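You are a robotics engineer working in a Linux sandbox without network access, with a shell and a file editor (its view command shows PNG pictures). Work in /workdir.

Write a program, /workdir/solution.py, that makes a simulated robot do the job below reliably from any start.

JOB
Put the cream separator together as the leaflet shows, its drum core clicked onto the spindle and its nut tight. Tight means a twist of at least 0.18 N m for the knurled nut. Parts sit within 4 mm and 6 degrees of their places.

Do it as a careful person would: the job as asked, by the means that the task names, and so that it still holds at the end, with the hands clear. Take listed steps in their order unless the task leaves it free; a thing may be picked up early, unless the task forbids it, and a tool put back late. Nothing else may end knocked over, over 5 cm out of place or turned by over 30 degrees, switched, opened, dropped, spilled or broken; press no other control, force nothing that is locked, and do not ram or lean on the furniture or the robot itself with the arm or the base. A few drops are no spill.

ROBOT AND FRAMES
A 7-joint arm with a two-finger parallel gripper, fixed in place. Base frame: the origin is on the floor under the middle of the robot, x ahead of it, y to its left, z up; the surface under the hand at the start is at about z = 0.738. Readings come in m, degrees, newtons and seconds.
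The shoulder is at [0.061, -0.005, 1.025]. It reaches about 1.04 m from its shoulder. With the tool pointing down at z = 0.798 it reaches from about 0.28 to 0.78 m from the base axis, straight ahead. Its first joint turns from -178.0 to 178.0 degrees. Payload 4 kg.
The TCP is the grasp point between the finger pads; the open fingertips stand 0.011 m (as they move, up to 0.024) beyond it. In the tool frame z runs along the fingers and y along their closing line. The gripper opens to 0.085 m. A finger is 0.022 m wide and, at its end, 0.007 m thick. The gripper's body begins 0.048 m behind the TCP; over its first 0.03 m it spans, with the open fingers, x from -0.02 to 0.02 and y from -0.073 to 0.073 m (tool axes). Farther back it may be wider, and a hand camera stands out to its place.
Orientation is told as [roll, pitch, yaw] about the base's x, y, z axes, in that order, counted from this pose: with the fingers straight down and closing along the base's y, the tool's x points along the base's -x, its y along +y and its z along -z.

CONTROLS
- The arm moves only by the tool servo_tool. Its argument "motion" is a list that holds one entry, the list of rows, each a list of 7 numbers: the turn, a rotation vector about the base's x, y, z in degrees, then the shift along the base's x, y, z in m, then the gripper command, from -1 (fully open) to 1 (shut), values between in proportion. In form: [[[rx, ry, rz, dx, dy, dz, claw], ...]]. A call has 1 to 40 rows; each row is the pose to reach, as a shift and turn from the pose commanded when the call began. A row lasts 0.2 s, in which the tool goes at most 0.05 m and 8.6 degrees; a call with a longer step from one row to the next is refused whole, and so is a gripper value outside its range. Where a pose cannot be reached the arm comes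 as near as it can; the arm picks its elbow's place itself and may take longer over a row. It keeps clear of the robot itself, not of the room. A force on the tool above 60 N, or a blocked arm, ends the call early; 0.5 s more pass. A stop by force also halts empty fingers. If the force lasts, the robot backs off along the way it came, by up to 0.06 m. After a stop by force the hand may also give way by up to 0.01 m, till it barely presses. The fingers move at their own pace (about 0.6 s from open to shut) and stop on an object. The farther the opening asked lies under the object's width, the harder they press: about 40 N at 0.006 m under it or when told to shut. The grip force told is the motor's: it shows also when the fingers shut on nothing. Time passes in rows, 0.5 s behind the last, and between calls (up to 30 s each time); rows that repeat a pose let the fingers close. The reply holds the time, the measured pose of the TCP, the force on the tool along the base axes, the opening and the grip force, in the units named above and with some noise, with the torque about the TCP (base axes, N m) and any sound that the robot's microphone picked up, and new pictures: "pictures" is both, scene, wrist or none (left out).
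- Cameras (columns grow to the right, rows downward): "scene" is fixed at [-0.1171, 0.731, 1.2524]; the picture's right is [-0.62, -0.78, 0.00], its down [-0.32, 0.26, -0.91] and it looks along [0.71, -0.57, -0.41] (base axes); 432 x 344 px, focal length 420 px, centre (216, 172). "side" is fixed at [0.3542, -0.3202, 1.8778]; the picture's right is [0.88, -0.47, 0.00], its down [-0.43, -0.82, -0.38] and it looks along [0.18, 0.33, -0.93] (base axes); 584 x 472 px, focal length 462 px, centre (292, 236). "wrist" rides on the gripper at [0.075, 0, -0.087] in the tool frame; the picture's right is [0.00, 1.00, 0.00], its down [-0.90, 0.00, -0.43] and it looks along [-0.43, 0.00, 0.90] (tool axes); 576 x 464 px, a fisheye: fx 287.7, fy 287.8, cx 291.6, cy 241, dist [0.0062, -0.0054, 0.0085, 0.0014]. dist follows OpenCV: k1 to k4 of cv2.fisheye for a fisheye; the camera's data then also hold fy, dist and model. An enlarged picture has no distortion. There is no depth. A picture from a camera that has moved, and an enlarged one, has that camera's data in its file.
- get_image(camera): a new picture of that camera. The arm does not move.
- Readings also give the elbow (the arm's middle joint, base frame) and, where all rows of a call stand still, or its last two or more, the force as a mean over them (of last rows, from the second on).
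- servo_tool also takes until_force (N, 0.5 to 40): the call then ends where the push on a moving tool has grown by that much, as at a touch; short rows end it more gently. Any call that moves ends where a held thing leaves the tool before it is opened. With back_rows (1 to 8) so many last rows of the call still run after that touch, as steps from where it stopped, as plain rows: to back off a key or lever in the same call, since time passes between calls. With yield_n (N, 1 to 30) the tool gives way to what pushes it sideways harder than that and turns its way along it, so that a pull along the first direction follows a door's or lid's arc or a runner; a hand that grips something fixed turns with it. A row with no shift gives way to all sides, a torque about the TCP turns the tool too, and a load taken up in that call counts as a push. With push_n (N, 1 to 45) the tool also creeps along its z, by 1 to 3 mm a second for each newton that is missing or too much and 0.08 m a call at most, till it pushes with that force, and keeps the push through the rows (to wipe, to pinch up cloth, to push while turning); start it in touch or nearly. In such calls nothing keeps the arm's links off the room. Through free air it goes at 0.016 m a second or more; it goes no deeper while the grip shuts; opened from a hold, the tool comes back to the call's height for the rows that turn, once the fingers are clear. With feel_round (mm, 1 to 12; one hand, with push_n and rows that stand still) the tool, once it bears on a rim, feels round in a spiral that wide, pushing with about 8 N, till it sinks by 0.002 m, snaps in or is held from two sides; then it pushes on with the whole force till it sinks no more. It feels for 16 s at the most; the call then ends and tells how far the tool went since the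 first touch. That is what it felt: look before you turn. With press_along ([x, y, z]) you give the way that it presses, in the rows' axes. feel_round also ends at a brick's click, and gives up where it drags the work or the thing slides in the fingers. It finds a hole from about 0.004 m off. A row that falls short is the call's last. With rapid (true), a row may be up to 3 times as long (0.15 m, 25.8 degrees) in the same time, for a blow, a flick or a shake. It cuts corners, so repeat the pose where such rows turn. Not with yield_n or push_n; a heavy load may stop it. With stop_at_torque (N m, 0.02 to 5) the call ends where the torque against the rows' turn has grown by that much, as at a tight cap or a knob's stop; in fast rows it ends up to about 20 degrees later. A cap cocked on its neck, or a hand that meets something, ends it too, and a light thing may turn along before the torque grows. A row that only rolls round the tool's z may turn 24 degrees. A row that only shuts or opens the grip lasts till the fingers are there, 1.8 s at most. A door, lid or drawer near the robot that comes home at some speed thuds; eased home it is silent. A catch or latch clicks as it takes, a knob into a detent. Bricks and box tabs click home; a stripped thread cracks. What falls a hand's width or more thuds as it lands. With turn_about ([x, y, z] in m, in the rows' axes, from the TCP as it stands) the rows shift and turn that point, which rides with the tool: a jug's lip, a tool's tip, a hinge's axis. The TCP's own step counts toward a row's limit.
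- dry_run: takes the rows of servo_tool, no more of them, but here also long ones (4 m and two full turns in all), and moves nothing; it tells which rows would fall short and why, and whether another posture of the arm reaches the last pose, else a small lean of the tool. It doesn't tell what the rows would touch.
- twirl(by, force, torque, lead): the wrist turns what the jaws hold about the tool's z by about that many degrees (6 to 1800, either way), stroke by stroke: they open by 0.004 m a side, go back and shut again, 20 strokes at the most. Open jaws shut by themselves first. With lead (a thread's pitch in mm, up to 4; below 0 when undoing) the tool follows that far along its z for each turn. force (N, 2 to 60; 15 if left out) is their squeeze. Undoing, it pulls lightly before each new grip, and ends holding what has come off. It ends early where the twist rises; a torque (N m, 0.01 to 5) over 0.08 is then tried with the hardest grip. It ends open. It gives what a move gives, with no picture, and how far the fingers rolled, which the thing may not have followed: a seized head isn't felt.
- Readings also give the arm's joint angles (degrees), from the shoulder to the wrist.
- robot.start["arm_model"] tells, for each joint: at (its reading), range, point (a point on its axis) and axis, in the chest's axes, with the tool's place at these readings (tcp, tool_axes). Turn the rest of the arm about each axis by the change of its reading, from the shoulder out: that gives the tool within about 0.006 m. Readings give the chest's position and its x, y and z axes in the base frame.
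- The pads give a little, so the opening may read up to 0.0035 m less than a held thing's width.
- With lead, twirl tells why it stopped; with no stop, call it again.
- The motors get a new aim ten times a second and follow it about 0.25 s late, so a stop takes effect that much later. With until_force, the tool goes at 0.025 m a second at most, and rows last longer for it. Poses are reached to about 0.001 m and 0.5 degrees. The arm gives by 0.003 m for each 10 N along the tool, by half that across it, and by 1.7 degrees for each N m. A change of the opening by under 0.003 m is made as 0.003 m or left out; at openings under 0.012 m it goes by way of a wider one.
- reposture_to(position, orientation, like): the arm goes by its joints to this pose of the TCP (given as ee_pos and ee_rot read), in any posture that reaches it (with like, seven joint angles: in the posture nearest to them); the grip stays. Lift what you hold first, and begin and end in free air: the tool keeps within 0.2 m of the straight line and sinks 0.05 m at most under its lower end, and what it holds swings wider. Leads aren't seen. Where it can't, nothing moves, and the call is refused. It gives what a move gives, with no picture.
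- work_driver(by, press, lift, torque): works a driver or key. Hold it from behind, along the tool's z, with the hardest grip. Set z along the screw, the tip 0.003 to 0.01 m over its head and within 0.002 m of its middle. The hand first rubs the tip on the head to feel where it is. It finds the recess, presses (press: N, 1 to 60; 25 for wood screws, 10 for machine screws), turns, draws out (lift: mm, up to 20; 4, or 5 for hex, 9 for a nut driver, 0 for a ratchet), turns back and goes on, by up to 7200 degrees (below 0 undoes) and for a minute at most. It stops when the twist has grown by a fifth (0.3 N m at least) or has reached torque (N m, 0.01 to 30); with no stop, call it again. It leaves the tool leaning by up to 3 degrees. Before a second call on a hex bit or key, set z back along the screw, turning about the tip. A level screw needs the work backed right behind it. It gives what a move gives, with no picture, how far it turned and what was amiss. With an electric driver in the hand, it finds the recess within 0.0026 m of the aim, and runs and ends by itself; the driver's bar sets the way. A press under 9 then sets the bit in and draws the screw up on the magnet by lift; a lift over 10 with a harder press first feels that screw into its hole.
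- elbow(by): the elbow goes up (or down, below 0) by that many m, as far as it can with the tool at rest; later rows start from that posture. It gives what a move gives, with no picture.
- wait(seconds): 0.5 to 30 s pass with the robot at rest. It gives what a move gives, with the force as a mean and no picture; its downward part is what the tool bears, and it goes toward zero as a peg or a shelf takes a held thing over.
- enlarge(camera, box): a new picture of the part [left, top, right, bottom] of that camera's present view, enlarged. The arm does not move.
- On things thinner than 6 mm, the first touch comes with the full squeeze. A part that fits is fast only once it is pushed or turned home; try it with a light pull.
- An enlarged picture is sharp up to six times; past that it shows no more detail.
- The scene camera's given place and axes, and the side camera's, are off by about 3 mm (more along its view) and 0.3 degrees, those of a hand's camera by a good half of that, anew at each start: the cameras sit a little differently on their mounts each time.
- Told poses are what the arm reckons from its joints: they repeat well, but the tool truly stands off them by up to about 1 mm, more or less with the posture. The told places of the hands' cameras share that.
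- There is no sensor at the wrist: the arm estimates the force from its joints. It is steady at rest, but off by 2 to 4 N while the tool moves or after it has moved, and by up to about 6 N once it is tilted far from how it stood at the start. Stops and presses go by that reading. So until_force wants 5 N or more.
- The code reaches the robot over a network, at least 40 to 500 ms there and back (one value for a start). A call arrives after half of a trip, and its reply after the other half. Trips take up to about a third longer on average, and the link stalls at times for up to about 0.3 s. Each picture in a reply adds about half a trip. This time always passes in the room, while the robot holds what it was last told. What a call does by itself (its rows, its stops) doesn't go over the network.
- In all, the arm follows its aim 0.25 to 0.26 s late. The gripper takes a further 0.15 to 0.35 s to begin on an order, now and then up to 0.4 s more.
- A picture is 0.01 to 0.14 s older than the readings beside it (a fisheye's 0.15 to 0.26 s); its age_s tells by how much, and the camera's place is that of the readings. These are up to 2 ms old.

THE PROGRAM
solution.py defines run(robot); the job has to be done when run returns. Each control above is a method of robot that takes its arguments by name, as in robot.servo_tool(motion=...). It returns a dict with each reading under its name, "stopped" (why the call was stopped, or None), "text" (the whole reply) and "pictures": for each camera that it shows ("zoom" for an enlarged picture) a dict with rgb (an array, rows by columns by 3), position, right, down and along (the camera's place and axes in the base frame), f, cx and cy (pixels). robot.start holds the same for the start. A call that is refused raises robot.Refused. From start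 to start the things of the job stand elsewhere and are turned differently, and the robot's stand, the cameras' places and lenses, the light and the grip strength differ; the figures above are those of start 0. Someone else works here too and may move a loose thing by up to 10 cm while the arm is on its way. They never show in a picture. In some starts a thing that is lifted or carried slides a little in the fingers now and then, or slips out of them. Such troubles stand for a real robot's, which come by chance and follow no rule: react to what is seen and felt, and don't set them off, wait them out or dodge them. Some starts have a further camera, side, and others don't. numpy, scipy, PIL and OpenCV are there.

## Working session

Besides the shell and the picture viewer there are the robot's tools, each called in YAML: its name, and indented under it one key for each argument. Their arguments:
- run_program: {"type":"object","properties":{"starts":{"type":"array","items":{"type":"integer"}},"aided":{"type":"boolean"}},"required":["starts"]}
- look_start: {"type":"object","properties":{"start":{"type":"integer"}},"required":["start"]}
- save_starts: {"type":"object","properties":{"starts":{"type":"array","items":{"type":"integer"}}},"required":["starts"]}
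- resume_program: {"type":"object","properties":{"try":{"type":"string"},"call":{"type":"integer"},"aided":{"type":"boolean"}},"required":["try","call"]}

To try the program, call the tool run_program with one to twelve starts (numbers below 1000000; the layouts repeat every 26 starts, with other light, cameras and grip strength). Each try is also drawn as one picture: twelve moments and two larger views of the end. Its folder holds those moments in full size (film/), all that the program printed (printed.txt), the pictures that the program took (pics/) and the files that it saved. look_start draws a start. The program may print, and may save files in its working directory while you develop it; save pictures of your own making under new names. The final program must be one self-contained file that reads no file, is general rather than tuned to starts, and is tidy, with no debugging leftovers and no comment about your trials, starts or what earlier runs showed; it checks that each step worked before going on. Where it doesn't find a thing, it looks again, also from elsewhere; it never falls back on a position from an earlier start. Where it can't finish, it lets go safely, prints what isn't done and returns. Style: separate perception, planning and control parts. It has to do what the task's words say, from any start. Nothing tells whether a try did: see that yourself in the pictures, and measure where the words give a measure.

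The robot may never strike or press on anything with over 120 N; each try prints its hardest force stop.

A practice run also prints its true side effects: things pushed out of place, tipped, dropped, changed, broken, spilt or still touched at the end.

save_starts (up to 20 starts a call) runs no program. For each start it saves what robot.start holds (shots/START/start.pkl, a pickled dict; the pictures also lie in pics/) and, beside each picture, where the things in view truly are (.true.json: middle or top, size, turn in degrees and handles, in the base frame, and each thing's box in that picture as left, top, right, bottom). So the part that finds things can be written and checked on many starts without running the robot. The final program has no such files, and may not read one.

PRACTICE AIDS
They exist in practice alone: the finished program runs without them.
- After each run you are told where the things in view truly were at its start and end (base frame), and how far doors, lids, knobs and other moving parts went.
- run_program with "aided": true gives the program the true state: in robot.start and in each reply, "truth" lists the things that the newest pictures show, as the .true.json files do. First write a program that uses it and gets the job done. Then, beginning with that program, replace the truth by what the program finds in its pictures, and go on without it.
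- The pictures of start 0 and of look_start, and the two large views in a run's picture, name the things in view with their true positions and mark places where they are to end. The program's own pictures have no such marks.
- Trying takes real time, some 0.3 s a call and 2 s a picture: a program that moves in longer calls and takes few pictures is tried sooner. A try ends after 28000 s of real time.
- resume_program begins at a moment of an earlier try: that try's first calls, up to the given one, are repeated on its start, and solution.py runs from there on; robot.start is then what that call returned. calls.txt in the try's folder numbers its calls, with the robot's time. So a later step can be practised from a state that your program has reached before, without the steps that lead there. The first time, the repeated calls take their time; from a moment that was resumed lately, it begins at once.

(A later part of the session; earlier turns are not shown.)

```bash
cd /workdir && cat src/c_perception.py
```

```text
# ----------------------------------------------------------------------------------------------
# Perception
# ----------------------------------------------------------------------------------------------

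ANY_WAY = np.eye(6)
SHIFTS, TURNS = ANY_WAY[:3], ANY_WAY[3:]
LEVEL, YAW = SHIFTS[:2], TURNS[2]


def colour_share(rgb, colour):
    """How much each colour value is of the named hue, from 0 to 1, whatever its brightness."""
    red, green, blue = np.moveaxis(rgb / (rgb.max(-1, keepdims=True) + 8.0), -1, 0)
    if colour == "blue":
        amount = np.minimum(blue - red - 0.15, 2 * (blue - green) + 0.2)
    elif colour == "yellow":
        amount = np.minimum(np.minimum(red, green) - blue - 0.2, red - blue - 0.35)
    elif colour == "brass":
        amount = np.minimum(1.5 * (np.minimum(red, green) - blue - 0.13), red - blue - 0.27)
    else:
        amount = red - np.maximum(green, blue) - 0.35
    return np.clip(amount / 0.2, 0, 1).astype(np.float32)


class Lens:
    """Maps points in a camera's own frame to pixels."""

    def __init__(self, picture):
        self.focal = np.array([picture["f"], picture.get("fy", picture["f"])])
        self.centre = np.array([picture["cx"], picture["cy"]]) - 0.5
        self.fisheye = picture["dist"] if picture.get("model") == "fisheye" else None
        self.size = np.array(picture["rgb"].shape[1::-1])

    def __call__(self, points):
        across, depth = points[..., :2], points[..., 2:]
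        if self.fisheye is None:
            return self.centre + self.focal * across / np.maximum(depth, 5 * MM)
        off_axis = np.hypot(across[..., :1], across[..., 1:]) + 1e-9
        angle = np.arctan2(off_axis, depth)
        bent = angle * np.polyval([*self.fisheye[::-1], 1], angle ** 2)
        return self.centre + self.focal * across * bent / off_axis


class View:
    """One picture of the hand camera. mount is the camera's true pose in its told frame."""

    def __init__(self, picture, opening, mount):
        left, _, right = np.linalg.svd(
            np.column_stack([picture["right"], picture["down"], picture["along"]]))
        self.told = Pose(picture["position"], left @ right)
        self.camera = self.told * mount
        self.lens = Lens(picture)
        self.rgb = picture["rgb"].astype(np.float32)
        self.tones = np.sqrt(self.rgb * 110 / np.percentile(self.rgb, 60).clip(50, 200) + 10)
        self.clear = self._clear_of_hand(opening, CAMERA * mount)
        self._fields = {}

    def _clear_of_hand(self, opening, camera):
        clear = np.ones(self.rgb.shape[:2], np.uint8)
        if self.lens.fisheye is not None:
            clear = cv2.circle(0 * clear, self.lens.centre.astype(int).tolist(),
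                               int(1.08 * self.lens.focal[0]), 1, -1)
        for block in (*finger_blocks(opening), PALM):
            grown = Block(block.low / MM - 1, block.high / MM + 1)
            pixels = self.lens(camera.local(grown.corners)).astype(np.int32)
            cv2.fillConvexPoly(clear, cv2.convexHull(pixels), 0)
        return clear

    def project(self, points):
        return self.lens(self.camera.local(points))

    def pixel_size(self, point):
        """What one pixel spans at that point."""
        across = self.camera.R[:, 0] * MM
        return MM / np.linalg.norm(self.project(point + across) - self.project(point))

    @staticmethod
    def sample(image, pixels):
        shape = pixels.shape[:-1] + image.shape[2:]
        if not pixels.size:
            return np.zeros(shape, image.dtype)
        grid = np.asarray(pixels, np.float32).reshape(len(pixels), -1, 2)
        return cv2.remap(image, grid, None, cv2.INTER_LINEAR).reshape(shape)

    def shows(self, points):
        return self.sample(self.clear, self.project(points)) > 0

    def field(self, blur):
        blur = round(2 * blur) / 2
        if blur not in self._fields:
            self._fields[blur] = edge_field(self.tones, blur) * self.clear[..., None]
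        return self._fields[blur]


def edge_field(tones, blur, faint=0.5):
    """Cosine and sine of twice the gradient's angle, near zero where the gradient is faint."""
    smooth = cv2.GaussianBlur(tones, (0, 0), blur)
    gx, gy = (cv2.Sobel(smooth, -1, *order, scale=blur * 0.3) for order in ((1, 0), (0, 1)))
    xx, yy, xy = (np.einsum("ijk,ijk->ij", a, b) for a, b in ((gx, gx), (gy, gy), (gx, gy)))
    return np.dstack([xx - yy, 2 * xy]) / (xx + yy + faint ** 2)[..., None]


def motion_rates(view, points, about):
    """How the points' pixels move with a small shift and turn: an array of (point, 2, 6)."""
    pixels = view.project(points)
    by_shift = np.stack([view.project(points + 1e-5 * axis) - pixels for axis in (X, Y, Z)], -1)
    by_shift /= 1e-5
    return np.concatenate([by_shift, np.cross((points - about)[:, None], by_shift)], -1)


class Trace:
    """A thing's outline laid over one view, and the edges that the picture has near it."""

    def __init__(self, thing, view, others=()):
        points, directions = thing.outline(view.camera.p, others)
        shown = view.shows(points)
        self.view = view
        self.points = thing.pose.local(points[shown])
        self.directions = directions[shown] @ thing.pose.R
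        self.pixel = view.pixel_size(thing.middle)
        self.lay(thing)

    def lay(self, thing):
        points = thing.pose(self.points)
        self.pixels = self.view.project(points)
        self.rates = motion_rates(self.view, points, thing.middle)
        along = unit(np.einsum("nij,nj->ni", self.rates[..., :3], self.directions @ thing.pose.R.T))
        self.normals = along[:, ::-1] * [1, -1]
        self.slopes = np.einsum("ni,nij->nj", self.normals, self.rates) * self.pixel

    def votes(self, steps, spacing):
        """For each trial step, how well the picture's edges line up with the moved outline."""
        some = slice(None, None, 1 + len(self.points) // 250)
        pixels = self.pixels[some] + np.einsum("nij,sj->sni", self.rates[some], steps)
        found = View.sample(self.view.field(max(1.0, 0.4 * spacing / self.pixel)), pixels)
        nx, ny = self.normals[some].T
        agreement = found[..., 0] * (nx * nx - ny * ny) + found[..., 1] * 2 * nx * ny
        return agreement.mean(1) * len(self.points)

    def gaps(self, span):
        """For each outline point, the way along its normal to an edge: infinite if none is near."""
        reach = int(np.ceil(span / self.pixel)) + 2
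        offsets = np.arange(-reach - 3, reach + 4)
        pixels = self.pixels[:, None] + offsets[:, None] * self.normals[:, None]
        aside = 1.5 * self.normals[:, None, ::-1] * [1, -1]
        left, mid, right = (View.sample(self.view.tones, pixels + k * aside) for k in (-1, 0, 1))
        line = (left + mid + right) / 3
        across = np.linalg.norm(line[:, 4:] + line[:, 3:-1] - line[:, 1:-3] - line[:, :-4], axis=-1)
        along = 2 * np.linalg.norm(right - left, axis=-1)[:, 3:-3]
        before, strength, after = across[:, :-2], across[:, 1:-1], across[:, 2:]
        peak = (strength >= before) & (strength > after) & (strength > np.maximum(0.7, 1.5 * along))
        places = offsets[3:-3] + 0.5 * (after - before) / (2 * strength - before - after + 1e-6)
        places = np.where(peak, places * self.pixel, np.inf)
        worth = np.sqrt(strength) * np.exp(-(places / max(span, 2 * self.pixel)) ** 2 * 2)
        return places[np.arange(len(places)), worth.argmax(1)]

    def equations(self, span):
        """Weighted linear equations for the step that brings the outline onto the edges."""
        gaps = self.gaps(span)
        near = np.isfinite(gaps)
        weights = 1 / (1 + (gaps[near] / max(0.4 * span, 0.7 * self.pixel)) ** 2)
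        weights /= max(self.pixel, 0.2 * MM)
        return self.slopes[near] * weights[:, None], gaps[near] * weights

    def hits(self):
        limit = max(0.4 * MM, 0.8 * self.pixel)
        return np.abs(self.gaps(limit)) < limit


def lay_over(thing, views, others=()):
    traces = [Trace(thing, view, others) for view in views]
    return [trace for trace in traces if len(trace.points) > 20]


def settle(thing, traces, freedoms):
    """Moves the thing, in the ways that it is free to move, until its outline lies on the edges."""
    freedoms = np.array(freedoms)
    for span in (1.2 * MM, 1.2 * MM, 0.8 * MM, 0.8 * MM, 0.5 * MM, 0.5 * MM):
        for trace in traces:
            trace.lay(thing)
        slopes, gaps = (np.concatenate(column)
                        for column in zip(*(trace.equations(span) for trace in traces)))
        slopes = slopes @ freedoms.T
        damping = freedoms @ np.diag([1 / MM] * 3 + [1 / 0.03] * 3) ** 2 @ freedoms.T
        step = np.linalg.solve(slopes.T @ slopes + damping, slopes.T @ gaps) @ freedoms
        thing = Thing(thing.shape, thing.pose.nudged(step, thing.middle))
    for trace in traces:
        trace.lay(thing)
    thing.match = float(np.concatenate([trace.hits() for trace in traces]).mean())
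    return thing


def fit(guess, views, freedoms, search=(), others=(), finest=MM):
    """The pose near a guess that matches the views best.

    search lists the motions, each as long as it may be, that are combed through first.
    """
    traces = lay_over(guess, views, others)
    if not traces:
        return Thing(guess.shape, guess.pose)
    if not len(search):
        return settle(guess, traces, freedoms)
    search = np.array(search)
    travel = np.max([np.percentile(np.abs(trace.slopes @ search.T), 90, axis=0)
                     for trace in traces], axis=0)
    spacing = finest
    while np.prod(2 * np.ceil(travel / spacing) + 1) > 10000:
        spacing *= 1.2
    halves = np.ceil(travel / spacing).astype(int).clip(1)
    cells = np.array(list(itertools.product(*(range(-half, half + 1) for half in halves))))
    search = search / halves[:, None]
    votes = sum(trace.votes(cells @ search, spacing) for trace in traces)
    fits = []
    for _ in range(3):
        cell = cells[votes.argmax()]
        start = Thing(guess.shape, guess.pose.nudged(cell @ search, guess.middle))
        fits.append(fit(start, views, freedoms, search, others, spacing / 2) if spacing > 1.5 * MM
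                    else settle(start, traces, freedoms))
        votes[np.abs(cells - cell).max(1) < 2] = -np.inf
    return fit(max(fits, key=lambda thing: thing.match), views, freedoms, others=others)
```

```bash
cd /workdir && cat src/d_search.py
```

```text
class Chart:
    """Wide views merged into maps of the work area as seen from above."""

    CELL = 1.5 * MM
    ORIGIN = np.array([-0.3, -0.8])
    SIZE = (1200, 960)

    def __init__(self, views):
        self.views = views
        self._rims = {}

    @classmethod
    def cells(cls, points):
        return (np.asarray(points)[..., :2] - cls.ORIGIN) / cls.CELL

    @classmethod
    def read(cls, image, points):
        """A map's values under the points."""
        cells = np.clip(np.rint(cls.cells(points))[..., ::-1], 0, np.array(cls.SIZE) - 1)
        return image[tuple(np.moveaxis(cells.astype(int), -1, 0))]

    @classmethod
    def disc(cls, radius):
        return cv2.getStructuringElement(cv2.MORPH_ELLIPSE, (2 * round(radius / cls.CELL) + 1,) * 2)

    def layers(self, height):
        """Each view redrawn onto the level at that height: its window, pixels and weights."""
        for view in self.views:
            middle = (self.cells(view.camera.p) // 8).astype(int)[::-1]
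            low, high = (np.clip(8 * (middle + half), 0, self.SIZE) for half in (-40, 40))
            rows, columns = np.mgrid[low[0]:high[0]:8, low[1]:high[1]:8] + 3.5
            points = np.dstack([columns * self.CELL + self.ORIGIN[0],
                                rows * self.CELL + self.ORIGIN[1], 0 * rows + height])
            steepness = unit(view.camera.p - points)[..., 2:] ** 4
            coarse = np.dstack([view.project(points), steepness]).astype(np.float32)
            fine = cv2.resize(coarse, None, fx=8, fy=8)
            weights = fine[..., 2] * View.sample(view.clear, fine[..., :2])
            yield view, np.s_[low[0]:high[0], low[1]:high[1]], fine[..., :2], weights

    def merged(self, height, measure, depth):
        total, weight = np.zeros((*self.SIZE, depth), np.float32), np.zeros(self.SIZE, np.float32)
        for view, window, pixels, weights in self.layers(height):
            total[window] += np.atleast_3d(measure(view, pixels)) * weights[..., None]
            weight[window] += weights
        return total / (weight[..., None] + 0.3)

    def colour(self, height, colour):
        return self.merged(
            height, lambda view, at: View.sample(colour_share(view.rgb, colour), at), 1)[..., 0]

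    @classmethod
    def ring(cls, radii):
        """A filter that takes the mean along circles of these radii, and each cell's angle."""
        half = int(max(radii) / cls.CELL) + 3
        rows, columns = np.mgrid[-half:half + 1, -half:half + 1]
        ring = sum(np.exp(-(np.hypot(rows, columns) - radius / cls.CELL) ** 2) / radius
                   for radius in radii)
        return ring / ring.sum(), np.arctan2(rows, columns)

    def circles(self, height, radii):
        """How well circles of these radii round each cell lie on edges."""
        if height not in self._rims:
            self._rims[height] = self.merged(
                height, lambda view, at: edge_field(View.sample(view.tones, at), 0.6, 1.0), 2)
        ring, angle = self.ring(radii)
        return sum(cv2.filter2D(self._rims[height][..., k], -1, ring * wave(2 * angle))
                   for k, wave in enumerate((np.cos, np.sin)))

    def red_circles(self, height, radii):
        """How well circles of these radii round each cell lie on thin red lines."""
        redness = self.merged(
            height, lambda view, at: View.sample(view.tones, at) @ [1, -1, 0], 1)[..., 0]
        lines = cv2.GaussianBlur(redness, (0, 0), 0.8) - cv2.GaussianBlur(redness, (0, 0), 2.5)
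        lines, aside = np.tanh(lines / 0.1), 5.5 * MM
        inner, on, outer = (cv2.filter2D(lines, -1, self.ring(radii + step)[0])
                            for step in (-aside, 0, aside))
        return np.minimum(on, -2 * np.maximum(inner, outer)).clip(0, 0.6)

    def bare(self, table):
        """Where the table top itself shows: there two views share its grain."""
        grains = []
        for view, window, pixels, weights in self.layers(table):
            grey = np.log(View.sample(view.tones, pixels).sum(-1) + 1)
            grain = cv2.GaussianBlur(grey, (0, 0), 0.8)
            grain -= cv2.medianBlur(cv2.medianBlur(grain, 5), 5)
            grains.append(np.zeros(self.SIZE, np.float32))
            grains[-1][window] = np.tanh(grain / 0.008) * (weights > 0.1)
        bare = np.zeros(self.SIZE, np.uint8)
        for a, b in itertools.combinations(grains, 2):
            bare |= cv2.blur(a * b, (15, 15)) > 0.31
        return bare

    @classmethod
    def table_top(cls, bare, things):
        """Where the table is bare, or covered by one of the things."""
        top = bare.copy()
        for thing in things:
            cv2.fillConvexPoly(top, cv2.convexHull(cls.cells(thing.points).astype(np.int32)), 1)
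        _, labels, stats, _ = cv2.connectedComponentsWithStats(cv2.dilate(top, cls.disc(3 * MM)))
        top[stats[labels, cv2.CC_STAT_AREA] * cls.CELL ** 2 < 0.01] = 0
        for operation in (cv2.MORPH_CLOSE, cv2.MORPH_OPEN):
            top = cv2.morphologyEx(top, operation, cls.disc(15 * MM))
        return top

    @classmethod
    def beyond(cls, top):
        """What isn't table top and lies past the table's near edge: anything may stand there."""
        fan = dict(center=tuple(cls.cells(SHOULDER)), maxRadius=900)
        rays = cv2.warpPolar(top, (900, 2000), flags=cv2.WARP_FILL_OUTLIERS, **fan)
        past = cv2.warpPolar(np.maximum.accumulate(rays, axis=1), cls.SIZE[::-1],
                             flags=cv2.WARP_FILL_OUTLIERS | cv2.WARP_INVERSE_MAP, **fan)
        return cv2.morphologyEx(past & ~top, cv2.MORPH_OPEN, cls.disc(15 * MM))

    @classmethod
    def peaks(cls, scores, count, apart=0.015):
        """The best places of a map, and their scores."""
        scores = scores.copy()
        for _ in range(count):
            _, score, _, cell = cv2.minMaxLoc(scores)
            yield cls.ORIGIN + np.array(cell) * cls.CELL, score
            cv2.circle(scores, cell, round(apart / cls.CELL), -1, -1)


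def best_views(views, point, count=3):
    showing = [view for view in views if view.shows(point[None])[0]]
    return sorted(showing, key=lambda view: np.linalg.norm(view.camera.p - point))[:count]


def colour_at(views, points, colour):
    """The share of that colour at the points, as a mean over the views that show each."""
    shown = np.array([view.shows(points) for view in views])
    shares = [colour_share(View.sample(view.rgb, view.project(points)), colour) for view in views]
    return np.sum(shares * shown, axis=0) / np.maximum(shown.sum(0), 1)


def swept(pose, probes):
    """The probes, turned about the pose's axis degree by degree."""
    return np.array([pose(probes @ turn(Z, angle).T) for angle in range(360)])


def patch_middle(values, width):
    """The angle at which a patch of that many degrees stands out most from what lies beside it."""
    apart = np.abs(wrap(np.arange(360)[:, None] - np.arange(360))) - width / 2
    contrast = -np.sign(apart) * np.clip(1 - np.abs(apart) / 12, 0, 1) @ values / 12
    return np.argmax(contrast), contrast.max()


def face_housing(view, housing):
    """Turns the housing's x axis to the middle of its dark label."""
    probes = np.array([(74.1, 0, 21), (73.5, 0, 32.5), (72.6, 0, 46.5)]) * MM
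    points = swept(housing.pose, probes)
    facing = unit(points - housing.pose.p)[..., :2] @ unit((view.camera.p - housing.pose.p)[:2])
    darkness = -np.log(View.sample(view.rgb, view.project(points))[..., 0] + 10)
    darkness -= np.percentile(darkness[facing > 0.3], 15)
    angle, contrast = patch_middle((darkness * (facing > 0.3)).mean(1), 80)
    return Thing(HOUSING, housing.pose * Pose(R=turn(Z, angle)), contrast)


def tube_angle(views, spout):
    """How far a spout's tube is turned from its x axis, or None if the tube doesn't show."""
    points = swept(spout.pose, SPOUT_TUBE.pose(np.arange(15, 60, 5)[:, None] * MM * Z))
    shares = colour_at(views, points, spout.shape.colour)
    beside = np.maximum(np.roll(shares, 13, axis=0), np.roll(shares, -13, axis=0))
    angle, contrast = patch_middle((shares * (1 - 0.7 * beside)).mean(1), 10)
    return angle if contrast > 0.15 else None


def colouring(thing, views):
    """How much of a thing shows its own colour; 1 for things that have none."""
    if thing.shape.colour is None or not views:
        return 1.0
    around = (thing.shape.points[::3, None] + 1.2 * MM * np.vstack([np.eye(3), -np.eye(3)])[None]
              - MM * Z).reshape(-1, 3)
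    inside = around[thing.shape.distance(around) < -0.4 * MM]
    return float(colour_at(views, thing.pose(inside), thing.shape.colour).mean())


def on_table(thing, table):
    """The same thing, raised or lowered until it rests on the table."""
    return thing.shifted((table - thing.points[:, 2].min()) * Z)


def best_of(things):
    return max(things, key=lambda thing: thing.match, default=None)


def borne_out(thing, views, slack=0.0):
    """Whether close views show the thing: by its edges, and by its colour if it has one."""
    least = 0.45 if thing.shape in SPOUTS else 0.55 if thing.shape in (CHAMBER, HOPPER) else 0.64
    return thing.match > least - slack and colouring(thing, views) > 0.3


def swivel(thing, axis, through):
    """A thing's turn about an axis through a point, as a motion."""
    return np.r_[np.cross(axis, thing.middle - through), axis]


def fit_spin(thing, views, freedoms, others=()):
    """Finds how far a thing that isn't round is spun about its own axis."""
    spin = swivel(thing, thing.pose.R[:, 2], thing.middle)
    if thing.shape is STOPPER:
        return best_of(fit(thing.spun(angle), views, [*freedoms, spin], [spin * 0.2], others)
                       for angle in range(-80, 100, 20))
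    angle = tube_angle(views, thing) if thing.shape in SPOUTS else None
    if angle is None:
        return thing
    return fit(thing.spun(angle), views, [*freedoms, spin], [spin * 0.04], others)


def fit_on_table(guess, views, reach, others=()):
    """Fits a thing that rests on the table: it can only shift and turn on it."""
    search = list(LEVEL * reach)
    if guess.shape is not STOPPER:
        return fit_spin(fit(guess, views, LEVEL, search, others), views, LEVEL, others)
    yaws = range(0, 180, 30) if guess.upright else [0]
    return best_of(fit(guess.turned(turn(Z, yaw)), views, [*LEVEL, YAW], [*search, YAW * 0.25],
                       others) for yaw in yaws)


def spot_housing(views, table):
    """Finds the motor housing; its foot tells the table's height."""
    chart, (height, radii), fits = Chart(views), HOUSING.signature, []
    for level in table + np.arange(-12, 13, 6) * MM:
        for place, _ in chart.peaks(chart.circles(level + height * MM, np.array(radii) * MM), 2):
            guess = Thing(HOUSING, Pose([*place, level]))
            showing = best_views(views, guess.middle)
            if len(showing) > 1:
                fits.append(fit(guess, showing, SHIFTS, SHIFTS * 4 * MM, finest=1.5 * MM))
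    return best_of(fits)


def stopper_guesses(chart, table):
    """Red patches at the height of a standing stopper's handle, and of a lying one's."""
    handle = 88 * MM * Z
    for attitude, yaws in ((np.eye(3), range(0, 180, 20)), (turn(X, 93), range(0, 360, 10))):
        level = on_table(Thing(STOPPER, Pose(R=attitude)), table).pose(handle)[2]
        red = chart.colour(level, "red")
        patches = cv2.GaussianBlur(red, (0, 0), 3.5) - cv2.GaussianBlur(red, (0, 0), 12)
        for place, score in chart.peaks(patches, 8):
            middle = np.append(place, level)
            views = best_views(chart.views, middle)
            things = [Thing(STOPPER, Pose(middle, turn(Z, yaw) @ attitude) * Pose(-handle))
                      for yaw in yaws]
            if score > 0.12:
                yield max(things, key=lambda thing: colouring(thing, views)), min(score, 0.3)


def guesses(shape, chart, table):
    if shape is STOPPER:
        yield from stopper_guesses(chart, table)
        return
    height, radii = shape.signature
    circles = chart.red_circles if shape is CORE else chart.circles
    for place, score in chart.peaks(circles(table + height * MM, np.array(radii) * MM), 8):
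        if score > 0.1:
            yield Thing(shape, Pose([*place, table])), score


def overlaps(thing, others):
    return any(level_distance(thing.middle, other.middle) < 0.7 * other.shape.radius
               or np.mean(other.distance(thing.points) < -2 * MM) > 0.05 for other in others)


def spot(shape, chart, table, known):
    """The things of that shape on the table apart from the known ones, the likeliest first."""
    found = []
    for guess, score in guesses(shape, chart, table):
        views = best_views(chart.views, guess.middle)
        if views and not overlaps(guess, known):
            thing = fit_on_table(guess, views, 3 * MM, known)
            thing.match = (thing.match + score) / 2 * min(1.0, 2 * colouring(thing, views))
            found.append(thing)
    return sorted(found, key=lambda thing: -thing.match)


def is_among(thing, others):
    return any(other.shape is thing.shape and np.linalg.norm(other.middle - thing.middle) < 6 * MM
               for other in others)


def take_stock(chart, table, shapes, fixed, phantoms):
    """Finds as many of the shapes on the table as it can. The plainest to see go first, so that
    their rims aren't taken for those of the others."""
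    found = []
    for shape in (HOPPER, MILK_SPOUT, CREAM_SPOUT, CHAMBER, FLOAT, HOOD, STAND, DISC, NUT, CORE,
                  STOPPER):
        for thing in spot(shape, chart, table, fixed + found) if shape in shapes else ():
            missing = shapes.count(shape) - [other.shape for other in found].count(shape)
            if missing and thing.match > 0.28:
                found += [] if overlaps(thing, found) or is_among(thing, phantoms) else [thing]
    return found


def stencils(shape, screen, eye, cell):
    """A shape in each attitude, and a filter for its outline on a screen that faces the eye."""
    distance = np.linalg.norm(eye - screen.p)
    tilts = range(0, 91 if shape is NUT else 181, 10)
    for tilt, spin in itertools.product(tilts, (0, 60, 120) if shape is STOPPER else (0,)):
        thing = Thing(shape, screen * Pose(-shape.height / 2 * Z)).spun(spin)
        thing = thing.turned(turn(screen.R[:, 0], tilt))
        points, directions = thing.outline(eye)
        points, plane = screen.local(points), [1, 1j, 0]
        places = points @ plane * distance / (distance - points[:, 2]) / cell
        doubled = -np.exp(2j * np.angle(directions @ screen.R @ plane)) / len(points)
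        half = int(np.abs(places).max()) + 2
        for angle in range(0, 360, 8):
            rotor, kernel = np.exp(1j * np.radians(angle)), np.zeros((2 * half + 1,) * 2, complex)
            cells = np.rint(places * rotor) + half * (1 + 1j)
            rows, columns = cells.imag.astype(int), cells.real.astype(int)
            np.add.at(kernel, (rows, columns), doubled * rotor ** 2)
            yield thing.turned(turn(screen.R[:, 2], angle)), (kernel.real, kernel.imag)


def spot_fallen(shape, view, place, others):
    """The likeliest thing of that shape, in any attitude, within a few cm of a place."""
    middle, eye, cell = place + 0.5 * shape.size * Z, view.camera.p, shape.size / 28
    screen = Pose(middle, swing(Z, eye - middle))
    steps = np.arange(-0.045 - shape.size, 0.045 + shape.size, cell)
    shifts = np.dstack(np.meshgrid(steps, steps)) @ screen.R[:, :2].T
    pixels, unclaimed = view.project(middle + shifts), view.clear.copy()
    for trace in itertools.chain(*(lay_over(other, [view]) for other in others)):
        for pixel in trace.pixels[trace.hits()].astype(int).tolist():
            cv2.circle(unclaimed, pixel, int(2.5 * MM / trace.pixel), 0, -1)
    tones = cv2.GaussianBlur(view.tones, (0, 0), 0.35 * cell / view.pixel_size(middle))
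    field = edge_field(View.sample(tones, pixels), 0.7, 1.0)
    field *= View.sample(unclaimed, pixels)[..., None]
    found = []
    for thing, kernels in stencils(shape, screen, eye, cell):
        scores = sum(cv2.filter2D(field[..., k], -1, kernel, borderType=cv2.BORDER_CONSTANT)
                     for k, kernel in enumerate(kernels))
        _, score, _, (column, row) = cv2.minMaxLoc(scores)
        found.append(Thing(shape, thing.pose.shifted(shifts[row, column]), score))
    fits = []
    while found and len(fits) < 6:
        guess = best_of(found)
        found = [other for other in found if np.linalg.norm(other.middle - guess.middle) > 0.012
                 or angle_between(other.pose.R[:, 2], guess.pose.R[:, 2]) > 22]
        leans = [swivel(guess, axis, guess.middle) for axis in guess.pose.R.T[:2]]
        search = [*screen.R.T @ SHIFTS * [[cell], [cell], [0.025]], *np.multiply(leans, 0.12)]
        fits.append(fit(guess, [view], [*SHIFTS, *leans], search))
        fits[-1].match *= min(1.0, 2 * colouring(fits[-1], [view]))
    return fit_spin(best_of(fits), [view], SHIFTS)


def fit_again(guess, view, others):
    """Fits a resting thing once more in a close view: it keeps its tilt."""
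    freedoms, search = list(SHIFTS if guess.shape.radius > 0.05 else LEVEL), list(LEVEL * 5 * MM)
    if guess.upright:
        return fit_spin(fit(guess, [view], freedoms, search, others), [view], freedoms, others)
    return fit(guess, [view], [*freedoms, YAW], [*search, YAW * 0.08], others)


def fit_in_hand(guess, hand, view):
    """Fits a held thing. Between the pads it can slide two ways and pivot; it rolls but little."""
    pinch, closing, axis = hand(0.016 * Z), hand.R[:, 1], guess.pose.R[:, 2]
    pivot, roll = swivel(guess, closing, pinch), swivel(guess, unit(np.cross(closing, axis)), pinch)
    along_x, along_y, along_z = hand.R.T @ SHIFTS
    freedoms = [along_x, along_z, pivot, roll] + ([] if guess.shape is STOPPER else [along_y])
    search = np.array([along_x * 4 * MM, along_z * 4 * MM, pivot * 0.06])
    thing = fit(guess, [view], freedoms, [*search, roll * 0.03], finest=0.9 * MM)
    thing = fit_spin(thing, [view], freedoms)
    if thing.match < 0.75:
        wider = fit(guess, [view], freedoms, search * [[3], [4], [7]])
        wider = fit(wider, [view], freedoms, [*search / 2, roll * 0.05], finest=0.9 * MM)
        thing = best_of([thing, fit_spin(wider, [view], freedoms)])
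    return thing


def fit_freely(guess, views, others):
    """Fits a thing that may be shifted and tilted a little, and spun any way.

    The views disagree by up to a millimetre, so each is scored with a small shift of its own.
    """
    leans = np.array([swivel(guess, axis, guess.middle) for axis in guess.pose.R.T[:2]])
    freedoms, fits = [*SHIFTS, *leans], []
    shifts = [*LEVEL * 5 * MM, SHIFTS[2] * (5 * MM + UNFASTENED.get(guess.shape, 0) / 2)]
    for search in (shifts, [*shifts, *leans * 0.1]):
        thing = fit_spin(fit(guess, views, freedoms, search, others), views, freedoms, others)
        thing.match = np.mean([fit(thing, [view], LEVEL, others=others).match for view in views])
        fits.append(thing)
        if thing.match > 0.72:
            break
    return best_of(fits)


def stem_offset(view, seat):
    """How far the float lies off its seat. Seen down through the hopper's outlet, the top of its
    stem is a lighter disc in the dark."""
    steps = np.arange(-7, 7.1, 0.25) * MM
    shifts = np.array([(x, y, 0) for x in steps for y in steps])
    red = cv2.GaussianBlur(view.rgb[..., 0], (0, 0), 2)
    inner, outer = (View.sample(red, view.project(seat.crown + shifts[:, None] + r * spokes(72)))
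                    for r in (6.75 * MM, 7.25 * MM))
    drops = np.clip((inner - outer) / (inner + 1), 0, 1) * (inner < 0.6 * np.median(red))
    return shifts[np.argmax(np.mean(drops ** 2, axis=1))]


def calibrate(housing, views, pad_view):
    """How the camera sits on its mount, and where the housing stands.

    views show the housing, which is fixed, from several sides; pad_view shows the open fingers.
    """
    rows = [np.hstack([np.diag([1 / 0.002] * 3 + [1 / 0.003] * 3), np.zeros((6, 3))])]
    values = [np.zeros(6)]

    def note(view, seen, known=None):
        point = view.camera.local(seen)
        sight = view.told.R @ unit(point)
        weight = (np.eye(3) - 0.6 * np.outer(sight, sight)) / (0.3 * MM)
        by_turn = view.told.R @ np.cross(np.eye(3), point).T
        rows.append(weight @ np.hstack([view.told.R, by_turn, -np.eye(3) * (known is None)]))
        values.append(weight @ ((0 if known is None else known) - view.told(point)))

    hand = pad_view.told * CAMERA.inverse()
    pad_view.clear[:] = 1
    search = pad_view.told.R.T @ SHIFTS * np.array([[5], [5], [10]]) * MM
    pads = fit(Thing(OPEN_PADS, hand), [pad_view], SHIFTS, search, finest=0.6 * MM)
    if pads.match > 0.7:
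        note(pad_view, pads.pose.p, hand.p)
    rim = HOUSING.signature[0] * MM * Z
    sightings = [fit(housing, [view], SHIFTS, SHIFTS * 7 * MM) for view in views]
    seen = [(view, thing) for view, thing in zip(views, sightings) if thing.match > 0.35]
    for view, thing in seen:
        note(view, thing.pose(rim))
    solution = np.linalg.lstsq(np.vstack(rows), np.concatenate(values), rcond=None)[0]
    mount = Pose().nudged(solution[:6], np.zeros(3))
    return mount, Thing(HOUSING, Pose(solution[6:] - rim), len(seen) / len(views))
```

```bash
cd /workdir && cat src/e_planning.py
```

```text
# ----------------------------------------------------------------------------------------------
# Planning
# ----------------------------------------------------------------------------------------------

UPPER_ARM, FOREARM, WRIST_TO_TCP = 0.421, 0.314, 0.31
FINGERS_DOWN = np.diag([1.0, -1.0, -1.0])


def hand_axes(heading, lean=0.0):
    """Fingers down and the camera toward the heading; a lean points the fingers that way too."""
    return turn(Z, heading) @ turn(Y, -lean) @ FINGERS_DOWN


def arm_coordinates(hand):
    """Radius, bearing, height, twist of the wrist and tilt: the arm moves simply along these."""
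    toward, tilt = bearing(hand.p), swing(-Z, hand.R[:, 2])
    twist = wrap(heading_of(tilt.T @ hand.R[:, 0]) - toward)
    return np.array([level_distance(hand.p, SHOULDER), toward, hand.p[2], twist,
                     *turn(Z, -toward) @ Rotation.from_matrix(tilt).as_rotvec()])


def hand_at(coordinates):
    radius, toward, height, twist = coordinates[:4]
    tilt = Rotation.from_rotvec(turn(Z, toward) @ coordinates[4:]).as_matrix()
    return Pose(polar(radius, toward, height), tilt @ hand_axes(toward + twist))


def between(start, end, shares):
    """Hand poses on the way from start to end, never twisting through the wrist's stop."""
    a, b = arm_coordinates(start), arm_coordinates(end)
    return [hand_at(a + share * (b - a)) for share in shares]


def in_reach(hand, spare=0.015):
    """Whether the arm, with its elbow up, holds that pose with its joints clear of their stops."""
    wrist = hand.p - WRIST_TO_TCP * hand.R[:, 2] - SHOULDER
    stretch = np.linalg.norm(wrist)
    if not 0.3 < stretch < UPPER_ARM + FOREARM - spare or np.hypot(*wrist[:2]) < 0.15:
        return False
    hinge = unit(np.cross(wrist, Z))
    rise = np.arccos((UPPER_ARM ** 2 + stretch ** 2 - FOREARM ** 2) / (2 * UPPER_ARM * stretch))
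    forearm = unit(wrist - UPPER_ARM * turn(hinge, np.degrees(rise)) @ unit(wrist))
    bend = angle_between(forearm, hand.R[:, 2])
    twist = angle_between(np.cross(hand.R[:, 2], forearm), hand.R[:, 1])
    return 14 < bend < 110 and twist < 160 and abs(arm_coordinates(hand)[3]) < 160


def viewpoint(point, distance, heading, lean, slant):
    """The hand pose from which the camera sees a point, looking slant degrees along the heading."""
    axes = hand_axes(heading, lean)
    eye = point + distance * turn(Z, heading) @ turn(Y, -slant) @ Z
    return Pose(eye - axes @ CAMERA.p, axes)


def overlook(radius, toward, height):
    """The hand pose at that place from which the camera looks straight down."""
    return Pose(polar(radius, toward, height), hand_axes(toward, 25))


def front_view(housing):
    """The flattest view of the housing's front that is in reach."""
    hands = [viewpoint(housing.middle, 0.36, bearing(housing.middle), slant - 13, slant)
             for slant in (36, 34, 32, 30, 28)]
    return next(filter(in_reach, hands), hands[-1])


def resting(seat):
    """A part as it rests on its seat before it is fastened."""
    return seat.shifted(UNFASTENED.get(seat.shape, 0) * Z)


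def turn_to(thing, seat):
    """How far a thing has to be turned to face as it should on its seat."""
    return wrap(seat.pose.yaw - thing.pose.yaw, seat.shape.period) if seat.shape.period else 0.0


def misfit(thing, seat):
    """How far a thing is off its seat: under 1 if it sits well."""
    play = {FLOAT: 2.5, STOPPER: 3.8}.get(seat.shape, 3) * MM
    return max(level_distance(thing.middle, seat.middle) / play, abs(turn_to(thing, seat)) / 4,
               abs(thing.middle[2] - seat.middle[2]) / (3.2 * MM), thing.pose.tilt / 4)


def has_arrived(thing, seat):
    """Whether a thing sits well, or well enough to be turned and pressed or screwed home."""
    if seat.shape not in UNFASTENED:
        return misfit(thing, seat) < 1
    proud = np.clip(thing.pose.p[2] - seat.pose.p[2], 0, UNFASTENED[seat.shape])
    return misfit(thing.spun(turn_to(thing, seat)), seat.shifted(proud * Z)) < 1.5


@dataclass
class Hold:
    """A way to pinch a part, in mm: the radius and height of the place, the part's width there,
    and the height under which the fingertips mustn't come."""

    radius: float
    height: float
    width: float
    floor: float
    slope: float = 0.0
    angles: tuple = range(0, 360, 15)
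    play: float = 7.0      # the gap between each pad and the part as the hand comes and goes
    blind: tuple = (0, 0)  # the leans between which the held part's top hides the rest of it
    endwise: bool = False  # whether the part overhangs the fingers, so that they have to draw back
    cost: float = 0.0


OFF_THE_TUBE = range(-45, 226, 15)
HOLDS = {
    CORE: [Hold(0, 74, 19.2, 60)],
    DISC: [Hold(0, 25.5, 30, 21.3)],
    HOOD: [Hold(0, 64.5, 32, 60.3)],
    NUT: [Hold(0, 6.5, 34, 1.8)],
    MILK_SPOUT: [Hold(64, 22, 5, 12, play=5, angles=OFF_THE_TUBE)],
    CREAM_SPOUT: [Hold(64, 22, 5, 12, play=5, angles=OFF_THE_TUBE)],
    CHAMBER: [Hold(0, 56, 76, 45), Hold(36, 60, 4, 49, cost=3)],
    FLOAT: [Hold(0, 20, 14, 14, play=5.5)],
    HOPPER: [Hold(79.5, 63, 3, 48, slope=14)],
    STOPPER: [Hold(0, 88, 32, 78, angles=(90, 270), blind=(25, 50)),
              Hold(0, 88, 12, 78, angles=(0, 180), blind=(15, 57), cost=0.5)],
}
FALLEN_HOLDS = {
    DISC: [Hold(0, 1, 67, -6, cost=3)],
    HOOD: [Hold(38.5, 12, 3, 3, cost=3)],
    FLOAT: [Hold(0, 6, 58, 0, cost=1)],
    STOPPER: [Hold(0, 50, 9, 43, play=5, endwise=True, cost=2)],
}
LEANS = (0, 10, -10, 20, -20, 30, -30, 38, -38, 45, -45, 52, -52, 60, -60)
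HOVER = 0.022
LOW_LIFT = 0.012
UNKNOWN_HEIGHT = 0.29


@dataclass
class Grip:
    """The hand's pose in a part's frame, and the openings on the part and clear of it."""

    shape: Shape
    hand: Pose
    width: float
    opening: float
    blind: bool
    endwise: bool
    cost: float

    def load(self, hand):
        """The held part, with the hand at that pose."""
        return Thing(self.shape, hand * self.hand.inverse())


def grips(thing, table):
    """All the grips on a resting thing, whether or not there is room for them."""
    points = thing.pose(thing.shape.fine_points)
    holds = HOLDS[thing.shape] + ([] if thing.upright else FALLEN_HOLDS.get(thing.shape, []))
    snug = [replace(hold, play=3, cost=hold.cost + 1) for hold in holds if hold.width > 6]
    for hold in holds + snug:
        width, depth = hold.width * MM, (hold.height - hold.floor) * MM
        opening = min(width + 2 * hold.play * MM, FULL_OPENING)
        corners = np.array([(x, 0, fingertip(width)) for x in (-11 * MM, 11 * MM)])
        for angle, side in itertools.product(hold.angles, (0, 180) if hold.radius else (0,)):
            wall = Pose(R=turn(Z, angle)) * Pose(np.array([0, hold.radius, hold.height]) * MM,
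                                                 turn(X, -hold.slope) @ turn(Z, side))
            up = (thing.pose * wall).R[2]
            beneath = np.linalg.norm((points - thing.pose(wall.p))[:, :2], axis=1) < 0.02
            floor = max(table + 1.8 * MM, min(points[beneath, 2], default=table) + 0.5 * MM)
            for lean in LEANS if abs(up[1]) < 0.5 else ():
                pitch = lean + np.degrees(np.arctan2(-up[0], up[2]))
                axes = wall.R @ hand_axes(0, pitch)
                toward_low_corner = np.clip(-axes[2, 0] / 0.3, -1, 1) * max(10 * MM - depth, 0)
                hand = Pose(wall.p, axes) * Pose([-toward_low_corner, 0, depth - fingertip(width)])
                hand = hand.shifted(max(hold.floor * MM - hand(corners)[:, 2].min(), 0)
                                    * wall.R[:, 2])
                hand = hand.shifted(max(floor - thing.pose(hand(corners))[:, 2].min(), 0)
                                    * thing.pose.R[2])
                blind = hold.blind[0] < pitch < hold.blind[1]
                cost = hold.cost + abs(lean) / 12 + 1.5 * blind + 8 * up[1] ** 2
                yield Grip(thing.shape, hand, width, opening, blind, hold.endwise, cost)


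def attitudes(thing):
    """Groups of axes in which to set a thing down straight ahead of the robot, the best first.

    A fallen part is stood up, or let go of aslant so that it tips onto its foot, or else laid down
    with its top toward the robot.
    """
    yaws, tilt = (0, 60, -60, 120, -120, 180), thing.pose.tilt
    if thing.upright:
        return [[turn(Z, thing.pose.yaw - bearing(thing.middle) + yaw)
                 for yaw in (yaws if thing.shape.period else [0])]]
    lying = turn(Z, 180 - heading_of(thing.pose.R[:, 2])) @ thing.pose.R
    choices = [(rest, yaws) for rest in ([0] if thing.shape is STOPPER else [0, 22, 44])]
    return [[turn(Z, yaw) @ turn(Y, tilt - rest) @ lying for yaw in some]
            for rest, some in [*choices, (min(tilt, 115), yaws[:3])]]


@functools.lru_cache(maxsize=None)
def hand_skin(opening):
    """Points on the hand, and the least gap that each has to keep: the pads may come closest."""
    fingers = finger_blocks(opening)
    skins = [(block.skin(spacing), gap) for blocks, spacing, gap in (
        (fingers[:2], 4 * MM, 1.5 * MM), (fingers[2:], 8 * MM, 3 * MM),
        ([PALM, *WRIST_BLOCKS], 12 * MM, 6 * MM)) for block in blocks]
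    return (np.vstack([points for points, _ in skins]),
            np.concatenate([np.full(len(points), gap) for points, gap in skins]))


def alike(thing):
    """The thing in each of the poses in which it looks the same."""
    return [thing.spun(angle) for angle in np.arange(0, 360, thing.shape.period or 15)]


def droop(shape):
    """How far a held part may come to hang lower than it was taken."""
    return 0.2 * shape.radius


def upward(hand, endwise=False):
    """The way up from a grip, for each metre of height: between the pads, or along the fingers."""
    way = -hand.R[:, 2] if endwise else Z - hand.R[2, 1] * hand.R[:, 1]
    return way / max(way[2], 0.7)


def hover(thing, grip):
    """The pose over a grip at which the fingertips are clear of the thing."""
    hand = thing.pose * grip.hand
    lowest = hand(hand_skin(grip.opening)[0])[:, 2].min()
    return hand.shifted((thing.top + HOVER - lowest) * upward(hand, grip.endwise))


def poke(point):
    """The most upright pose in reach from which the shut fingertips press down on a point."""
    hands = [Pose(point, hand_axes(bearing(point), lean))
             * Pose([min(lean, 8) * MM, 0, -fingertip(0)]) for lean in (0, 8, 14, 20, 26)]
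    return next((hand for hand in hands if in_reach(hand.shifted(HOVER * Z), 0.02)), hands[-1])


def gap_to(things, points, least=0.0):
    """By how much the points are farther from the things than they have to be."""
    gaps = np.ones(len(points))
    for thing in things:
        near = np.linalg.norm(points - thing.middle, axis=1) < thing.shape.size + 0.03
        gaps[near] = np.minimum(gaps[near], thing.distance(points[near]))
    return np.min(gaps - least)


def skyline(things, margin):
    """A map of the height of the things within a margin of each cell."""
    heights = np.zeros(Chart.SIZE, np.float32)
    for thing in things:
        points = thing.pose(thing.shape.fine_points)
        columns, rows = np.rint(Chart.cells(points)).astype(int).T
        np.maximum.at(heights, (rows % Chart.SIZE[0], columns % Chart.SIZE[1]), points[:, 2])
    return cv2.dilate(heights, Chart.disc(margin))


def arch(start, end, aside, skin, clear):
    """Hand poses along a way that bows aside, high enough to keep the skin's points clear."""
    shares = np.linspace(0, 1, 51)
    way = np.linspace(arm_coordinates(start), arm_coordinates(end), len(shares))
    metres = np.array([1, np.radians(way[:, 0].mean())])
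    outward, round_about = unit((way[-1, :2] - way[0, :2]) * metres)
    way[:, :2] += np.outer(1 - (2 * shares - 1) ** 4, [-round_about, outward]) * aside / metres
    needed = way[:, 2] + [np.max(Chart.read(clear, points) - points[:, 2])
                          for points in (hand_at(place)(skin) for place in way)]
    needed[[0, -1]] = np.maximum(needed[[0, -1]], way[[0, -1], 2])
    needed = np.minimum(np.maximum.accumulate(needed), np.maximum.accumulate(needed[::-1])[::-1])
    gone = np.r_[0, np.cumsum(np.linalg.norm(np.diff(way[:, :2], axis=0) * metres, axis=1))]
    way[:, 2] = np.max(needed - 1.8 * np.abs(gone[:, None] - gone), axis=1)
    return [hand_at(place) for place in way]


def twist_cost(hand):
    return (arm_coordinates(hand)[3] / 120) ** 2


@dataclass(eq=False)
class Transfer:
    """How to take a thing to a goal. aside is the level way by which it is first drawn out from
    under or beside something."""

    grip: Grip
    aside: np.ndarray
    goal: Thing
    cost: float


class Bench:
    """What is known of the workplace: the stack built so far, the loose things, the table top."""

    def __init__(self, housing):
        self.housing = housing
        self.table = housing.pose.p[2]
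        self.stack = [housing]
        self.seats = [Thing(shape, housing.pose * Pose(height * MM * Z, turn(Z, yaw)))
                      for shape, height, yaw in LEAFLET]  # those still to be filled
        self.loose = []
        self.phantoms = []  # things that wide views showed and a close look didn't
        self.snags = []     # hand poses at which a grasp failed
        self.last_fall = housing.middle
        self.top = self.bare = np.zeros(Chart.SIZE, np.uint8)
        self.from_edge = self.from_unknown = np.ones(Chart.SIZE, np.float32)

    def note_bare(self, bare):
        self.bare = bare
        self.top = self.top | Chart.table_top(bare, self.loose + [self.housing])
        self.from_edge = -signed_distance(self.top) * Chart.CELL
        self.from_unknown = signed_distance(Chart.beyond(self.top)) * Chart.CELL

    def after(self, steps):
        """The bench as it will be once so many more seats are filled."""
        later = copy.copy(self)
        later.stack, later.seats = self.stack + self.seats[:steps], self.seats[steps:]
        later.loose = [thing for thing in self.loose
                       if all(thing.shape is not seat.shape for seat in self.seats[:steps])]
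        return later

    def others(self, thing=None):
        return [other for other in self.loose + self.stack if other is not thing]

    def part(self, shape):
        return next((thing for thing in self.loose if thing.shape is shape), None)

    def missing(self):
        """The shapes that are still wanted, and whose places aren't known."""
        wanted, known = (Counter(thing.shape for thing in things)
                         for things in (self.seats, self.loose))
        return list((wanted - known).elements())

    def on_stack(self, thing):
        return level_distance(thing.pose.p, self.housing.pose.p) < 0.03

    def rise_over(self, goal):
        """How far over its goal a part is brought before it is let down."""
        top = max(thing.top for thing in self.stack) if self.on_stack(goal) else self.table
        return top + HOVER + droop(goal.shape) - goal.points[:, 2].min()

    def crowding(self, things, points, least=0.0):
        """The cost of coming near the things or the unknown: infinite where one is touched."""
        gap = gap_to(things, points, least)
        low = points[points[:, 2] < self.table + UNKNOWN_HEIGHT]
        unknown = Chart.read(self.from_unknown, low).min(initial=1.0)
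        if gap < 0:
            return np.inf
        return 4 * max(1 - gap / 0.016, 0) ** 3 + 4 * max(1 - unknown / 0.025, 0) ** 2

    def cost_at(self, thing, grip, rise):
        """How awkward a grip is, with the way so far up from it: infinite if it can't be done."""
        hand = thing.pose * grip.hand
        if not (in_reach(hand) and in_reach(hand.shifted(rise * Z))):
            return np.inf
        skin, least = hand_skin(grip.opening)
        points = hand(skin)
        if np.min(points[:, 2] - least) < self.table or gap_to(self.stack, points, least) < 0:
            return np.inf
        beside = [other for other in self.others(thing)
                  if not (self.on_stack(thing) and other in self.stack)]
        snags = sum(np.linalg.norm(hand.step_to(snag) / np.repeat([0.012, 0.25], 3)) < 1
                    for snag in self.snags)
        return (self.crowding(beside, points, least) + twist_cost(hand) + 4 * snags
                + (not in_reach(hand, 0.03)))

    def landing(self, goal, grip, limit=np.inf):
        """The cost of setting a part down in that grip, and the goal as it is best turned."""
        best, rise = None, self.rise_over(goal)
        for turned in sorted(alike(goal), key=lambda thing: twist_cost(thing.pose * grip.hand)):
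            if twist_cost(turned.pose * grip.hand) < limit:
                cost = self.cost_at(turned, grip, rise)
                limit, best = (cost, turned) if cost < limit else (limit, best)
        return limit, best

    def ways_out(self, thing, rising):
        """The level ways that a thing can be drawn before it goes up, each with its cost."""
        away, others = heading_of(thing.middle - self.housing.pose.p), self.others(thing)
        if self.on_stack(thing):
            return [(0.0, np.zeros(3))]
        shaft = np.vstack([thing.points + lift * Z for lift in np.arange(0.01, 0.3, 0.01)])
        grazing = 9.0 if gap_to(others, shaft) > -0.7 * MM else np.inf
        ways = [(min(rising(thing.points), grazing), np.zeros(3))]
        for length, angle in itertools.product((0.02, 0.045, 0.08), range(-90, 91, 30)):
            aside = length * turn(Z, away + angle)[:, 0]
            swept_points = [thing.points + LOW_LIFT * Z + share * aside for share in (0.4, 0.7, 1)]
            worse = self.crowding(others, np.vstack(swept_points)) - self.crowding([], thing.points)
            ways.append((0.8 + 8 * length + max(worse, 0) + rising(swept_points[-1]), aside))
        return sorted(ways, key=lambda way: way[0])[:8]

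    def transfer(self, thing, goal):
        """The best way to take a thing to a goal in one grip, or None."""
        others = self.others(thing)
        skylines = [(cost, skyline(others, margin * MM))
                    for cost, margin in ((np.inf, 3), (2.5, 7), (1.0, 16))]

        def rising(points):
            return 0.0 if self.on_stack(thing) else sum(
                cost for cost, tops in skylines if np.any(Chart.read(tops, points) > points[:, 2]))

        best, ways = Transfer(None, None, None, np.inf), self.ways_out(thing, rising)
        for grip in sorted(grips(thing, self.table), key=lambda grip: grip.cost):
            if grip.cost + ways[0][0] >= best.cost:
                break
            if grip.blind and self.on_stack(goal):
                continue
            hand, (skin, least) = thing.pose * grip.hand, hand_skin(grip.opening)
            points, up = hand(skin), hover(thing, grip).p - hand.p
            taking = grip.cost + self.cost_at(thing, grip, up[2])
            if taking + ways[0][0] >= best.cost or gap_to([thing], points, least / 5) < 0:
                continue
            setting, turned = self.landing(goal, grip, best.cost - taking - ways[0][0])
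            for cost, aside in ways if turned else ():
                cost += taking + setting + rising(points + aside)
                if aside.any() and cost < best.cost:
                    cost += max(self.crowding(others, points + aside / 2 + lift, least)
                                for lift in (LOW_LIFT * Z, up))
                if cost < best.cost and in_reach(hand.shifted(up + aside)):
                    best = Transfer(grip, aside, turned, cost)
        return best if best.grip else None

    def free_places(self, thing, group):
        """The thing at roomy places on the table, in the attitudes of a group, the handiest first.
        The places differ well, and are clear of all that will be built."""
        taken = (skyline(self.others(thing) + self.seats, 3 * MM) > 0).astype(np.uint8)
        room = np.minimum(signed_distance(taken) * Chart.CELL, self.from_edge)
        places, best = [], {}
        for radius, toward in itertools.product(np.arange(0.36, 0.72, 0.025), range(-90, 140, 3)):
            place = polar(radius, toward, self.table)
            from_stack = level_distance(place, self.housing.pose.p)
            if Chart.read(room, place) < thing.shape.radius + 0.01 or from_stack < 0.15:
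                continue
            standing = Thing(thing.shape, Pose(place))
            for index, axes in enumerate(group):
                placed = on_table(standing.turned(turn(Z, toward) @ axes), self.table)
                gap = Chart.read(room, placed.points).min()
                cost = (level_distance(place, thing.middle) + index / 60 - 8 * min(gap, 0.06)
                        - 2 * min(from_stack, 0.24) + abs(radius - 0.55))
                region = index, (radius - 0.35) // 0.1, toward > bearing(self.housing.middle)
                places += [(cost, region, placed)] if gap > 0.012 else []
        for _, region, placed in sorted(places, key=lambda place: place[0]):
            best.setdefault(region, placed)
        return list(best.values())

    def stopover(self, thing):
        """The best way to set a thing down where it is easy to take again, or None."""
        for group in attitudes(thing):
            plans = (self.transfer(thing, place) for place in self.free_places(thing, group)[:24])
            plans = list(itertools.islice(filter(None, plans), 3))
            if plans:
                return min(plans, key=lambda plan: plan.cost + 0.7 * plans.index(plan))
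        return None

    def toward_seat(self, thing):
        """The best way to take a thing to the next seat, or else to a stopover, or None."""
        direct = thing.pose.tilt < 40 and self.transfer(thing, resting(self.seats[0]))
        return direct or self.stopover(thing)

    def refuge(self, thing, grip):
        """A place on the table where a held thing can be set down, or None."""
        places = (place for group in attitudes(thing) for place in self.free_places(thing, group))
        return next(filter(None, (self.landing(place, grip)[1] for place in places)), None)

    def hiding_places(self):
        """Where a missing part may lie, the likeliest first: on blots on the table and on other
        things, and near the place where a part last fell."""
        tops = skyline(self.others(), 6 * MM)
        area = cv2.morphologyEx(self.top, cv2.MORPH_CLOSE, Chart.disc(0.045))
        blots = cv2.erode(area, Chart.disc(9 * MM)) * (self.bare == 0) * (tops == 0)
        blots, covered = (cv2.GaussianBlur(mask * 1.0, (0, 0), 8) for mask in (blots, tops > 0))
        cells = np.dstack(np.indices(Chart.SIZE)[::-1])
        apart = np.linalg.norm(cells - Chart.cells(self.last_fall), axis=-1) * Chart.CELL
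        scores = np.maximum(np.tanh(2.5 * blots), 0.65 * covered) + 2 * area - 1.8 * apart
        for place, _ in Chart.peaks(scores, 20, apart=0.05):
            around = Chart.read(tops, place + 0.02 * spokes(7)[:, :2])
            yield np.append(place, max(np.median(around), self.table))

    def headroom(self, things, floor=STOPPER.height):
        """A map of the height above which the way is clear of the things and of the unknown."""
        heights = np.maximum(skyline(things, 14 * MM), self.table + floor) + 0.02
        unknown = self.from_unknown < -8 * MM
        return np.maximum(heights, unknown * (self.table + UNKNOWN_HEIGHT))

    def surmised(self):
        """All that is known, and what may already rest on the next seat."""
        return self.others() + [resting(seat) for seat in self.seats[:1]]

    def lookout(self, marks, distance, twists):
        """A hand pose in free air from which the camera sees most of the marks, or None."""
        clear, skin = self.headroom(self.surmised()), hand_skin(FULL_OPENING)[0]
        point = marks.mean(0)
        for farther, twist, slant in itertools.product((0, 0.05, 0.11, 0.18), twists, (22, 10)):
            hand = viewpoint(point, distance + farther, bearing(point) + twist, slant + 13, slant)
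            points = hand(skin)
            if in_reach(hand) and np.all(Chart.read(clear, points) < points[:, 2]):
                hidden = [other.hides(marks, hand(CAMERA.p)) for other in self.others()]
                if np.any(hidden, axis=0).mean() < 0.45:
                    return hand
        return None

    def route(self, start, end, grip=None):
        """Hand poses from start to end: up, over all that stands between, and down.

        A load is kept low and over free table, where a fall would do the least harm.
        """
        skin = [hand_skin(grip.opening if grip else FULL_OPENING)[0][::3], hand_skin(0.0)[0][::9]]
        skin = np.vstack(skin + [grip.load(Pose()).points] if grip else skin)
        low = grip and len(self.missing()) < 2
        clear = self.headroom(self.others() if grip else self.surmised(),
                              0.016 if low else STOPPER.height) + (droop(grip.shape) if grip else 0)
        best, best_cost = None, np.inf
        for aside in (0, 0.06, -0.06, 0.12, -0.12, 0.2, -0.2, 0.28, -0.28):
            poses = [start, *arch(start, end, aside, skin, clear), end]
            lengths = [np.linalg.norm(b.p - a.p) for a, b in zip(poses, poses[1:])]
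            risks = [self.risk(grip.load(pose), clear) if grip else 1 for pose in poses[1:]]
            cost = np.dot(lengths, risks)
            cost += cost < best_cost and 3 * sum(not in_reach(pose, 0.005) for pose in poses)
            best, best_cost = (poses[1:], cost) if cost < best_cost else (best, best_cost)
        return best

    def risk(self, load, clear):
        """How bad a fall from there would be: from high up, onto other things, near the edge."""
        points = load.points
        over_others = np.mean(Chart.read(clear, points) > clear[0, 0])
        near_edge = np.clip(1 - Chart.read(self.from_edge, load.middle) / 0.1, 0, 2)
        return 1 + (points[:, 2].min() - self.table) / 0.04 + 4 * over_others + 6 * near_edge
```

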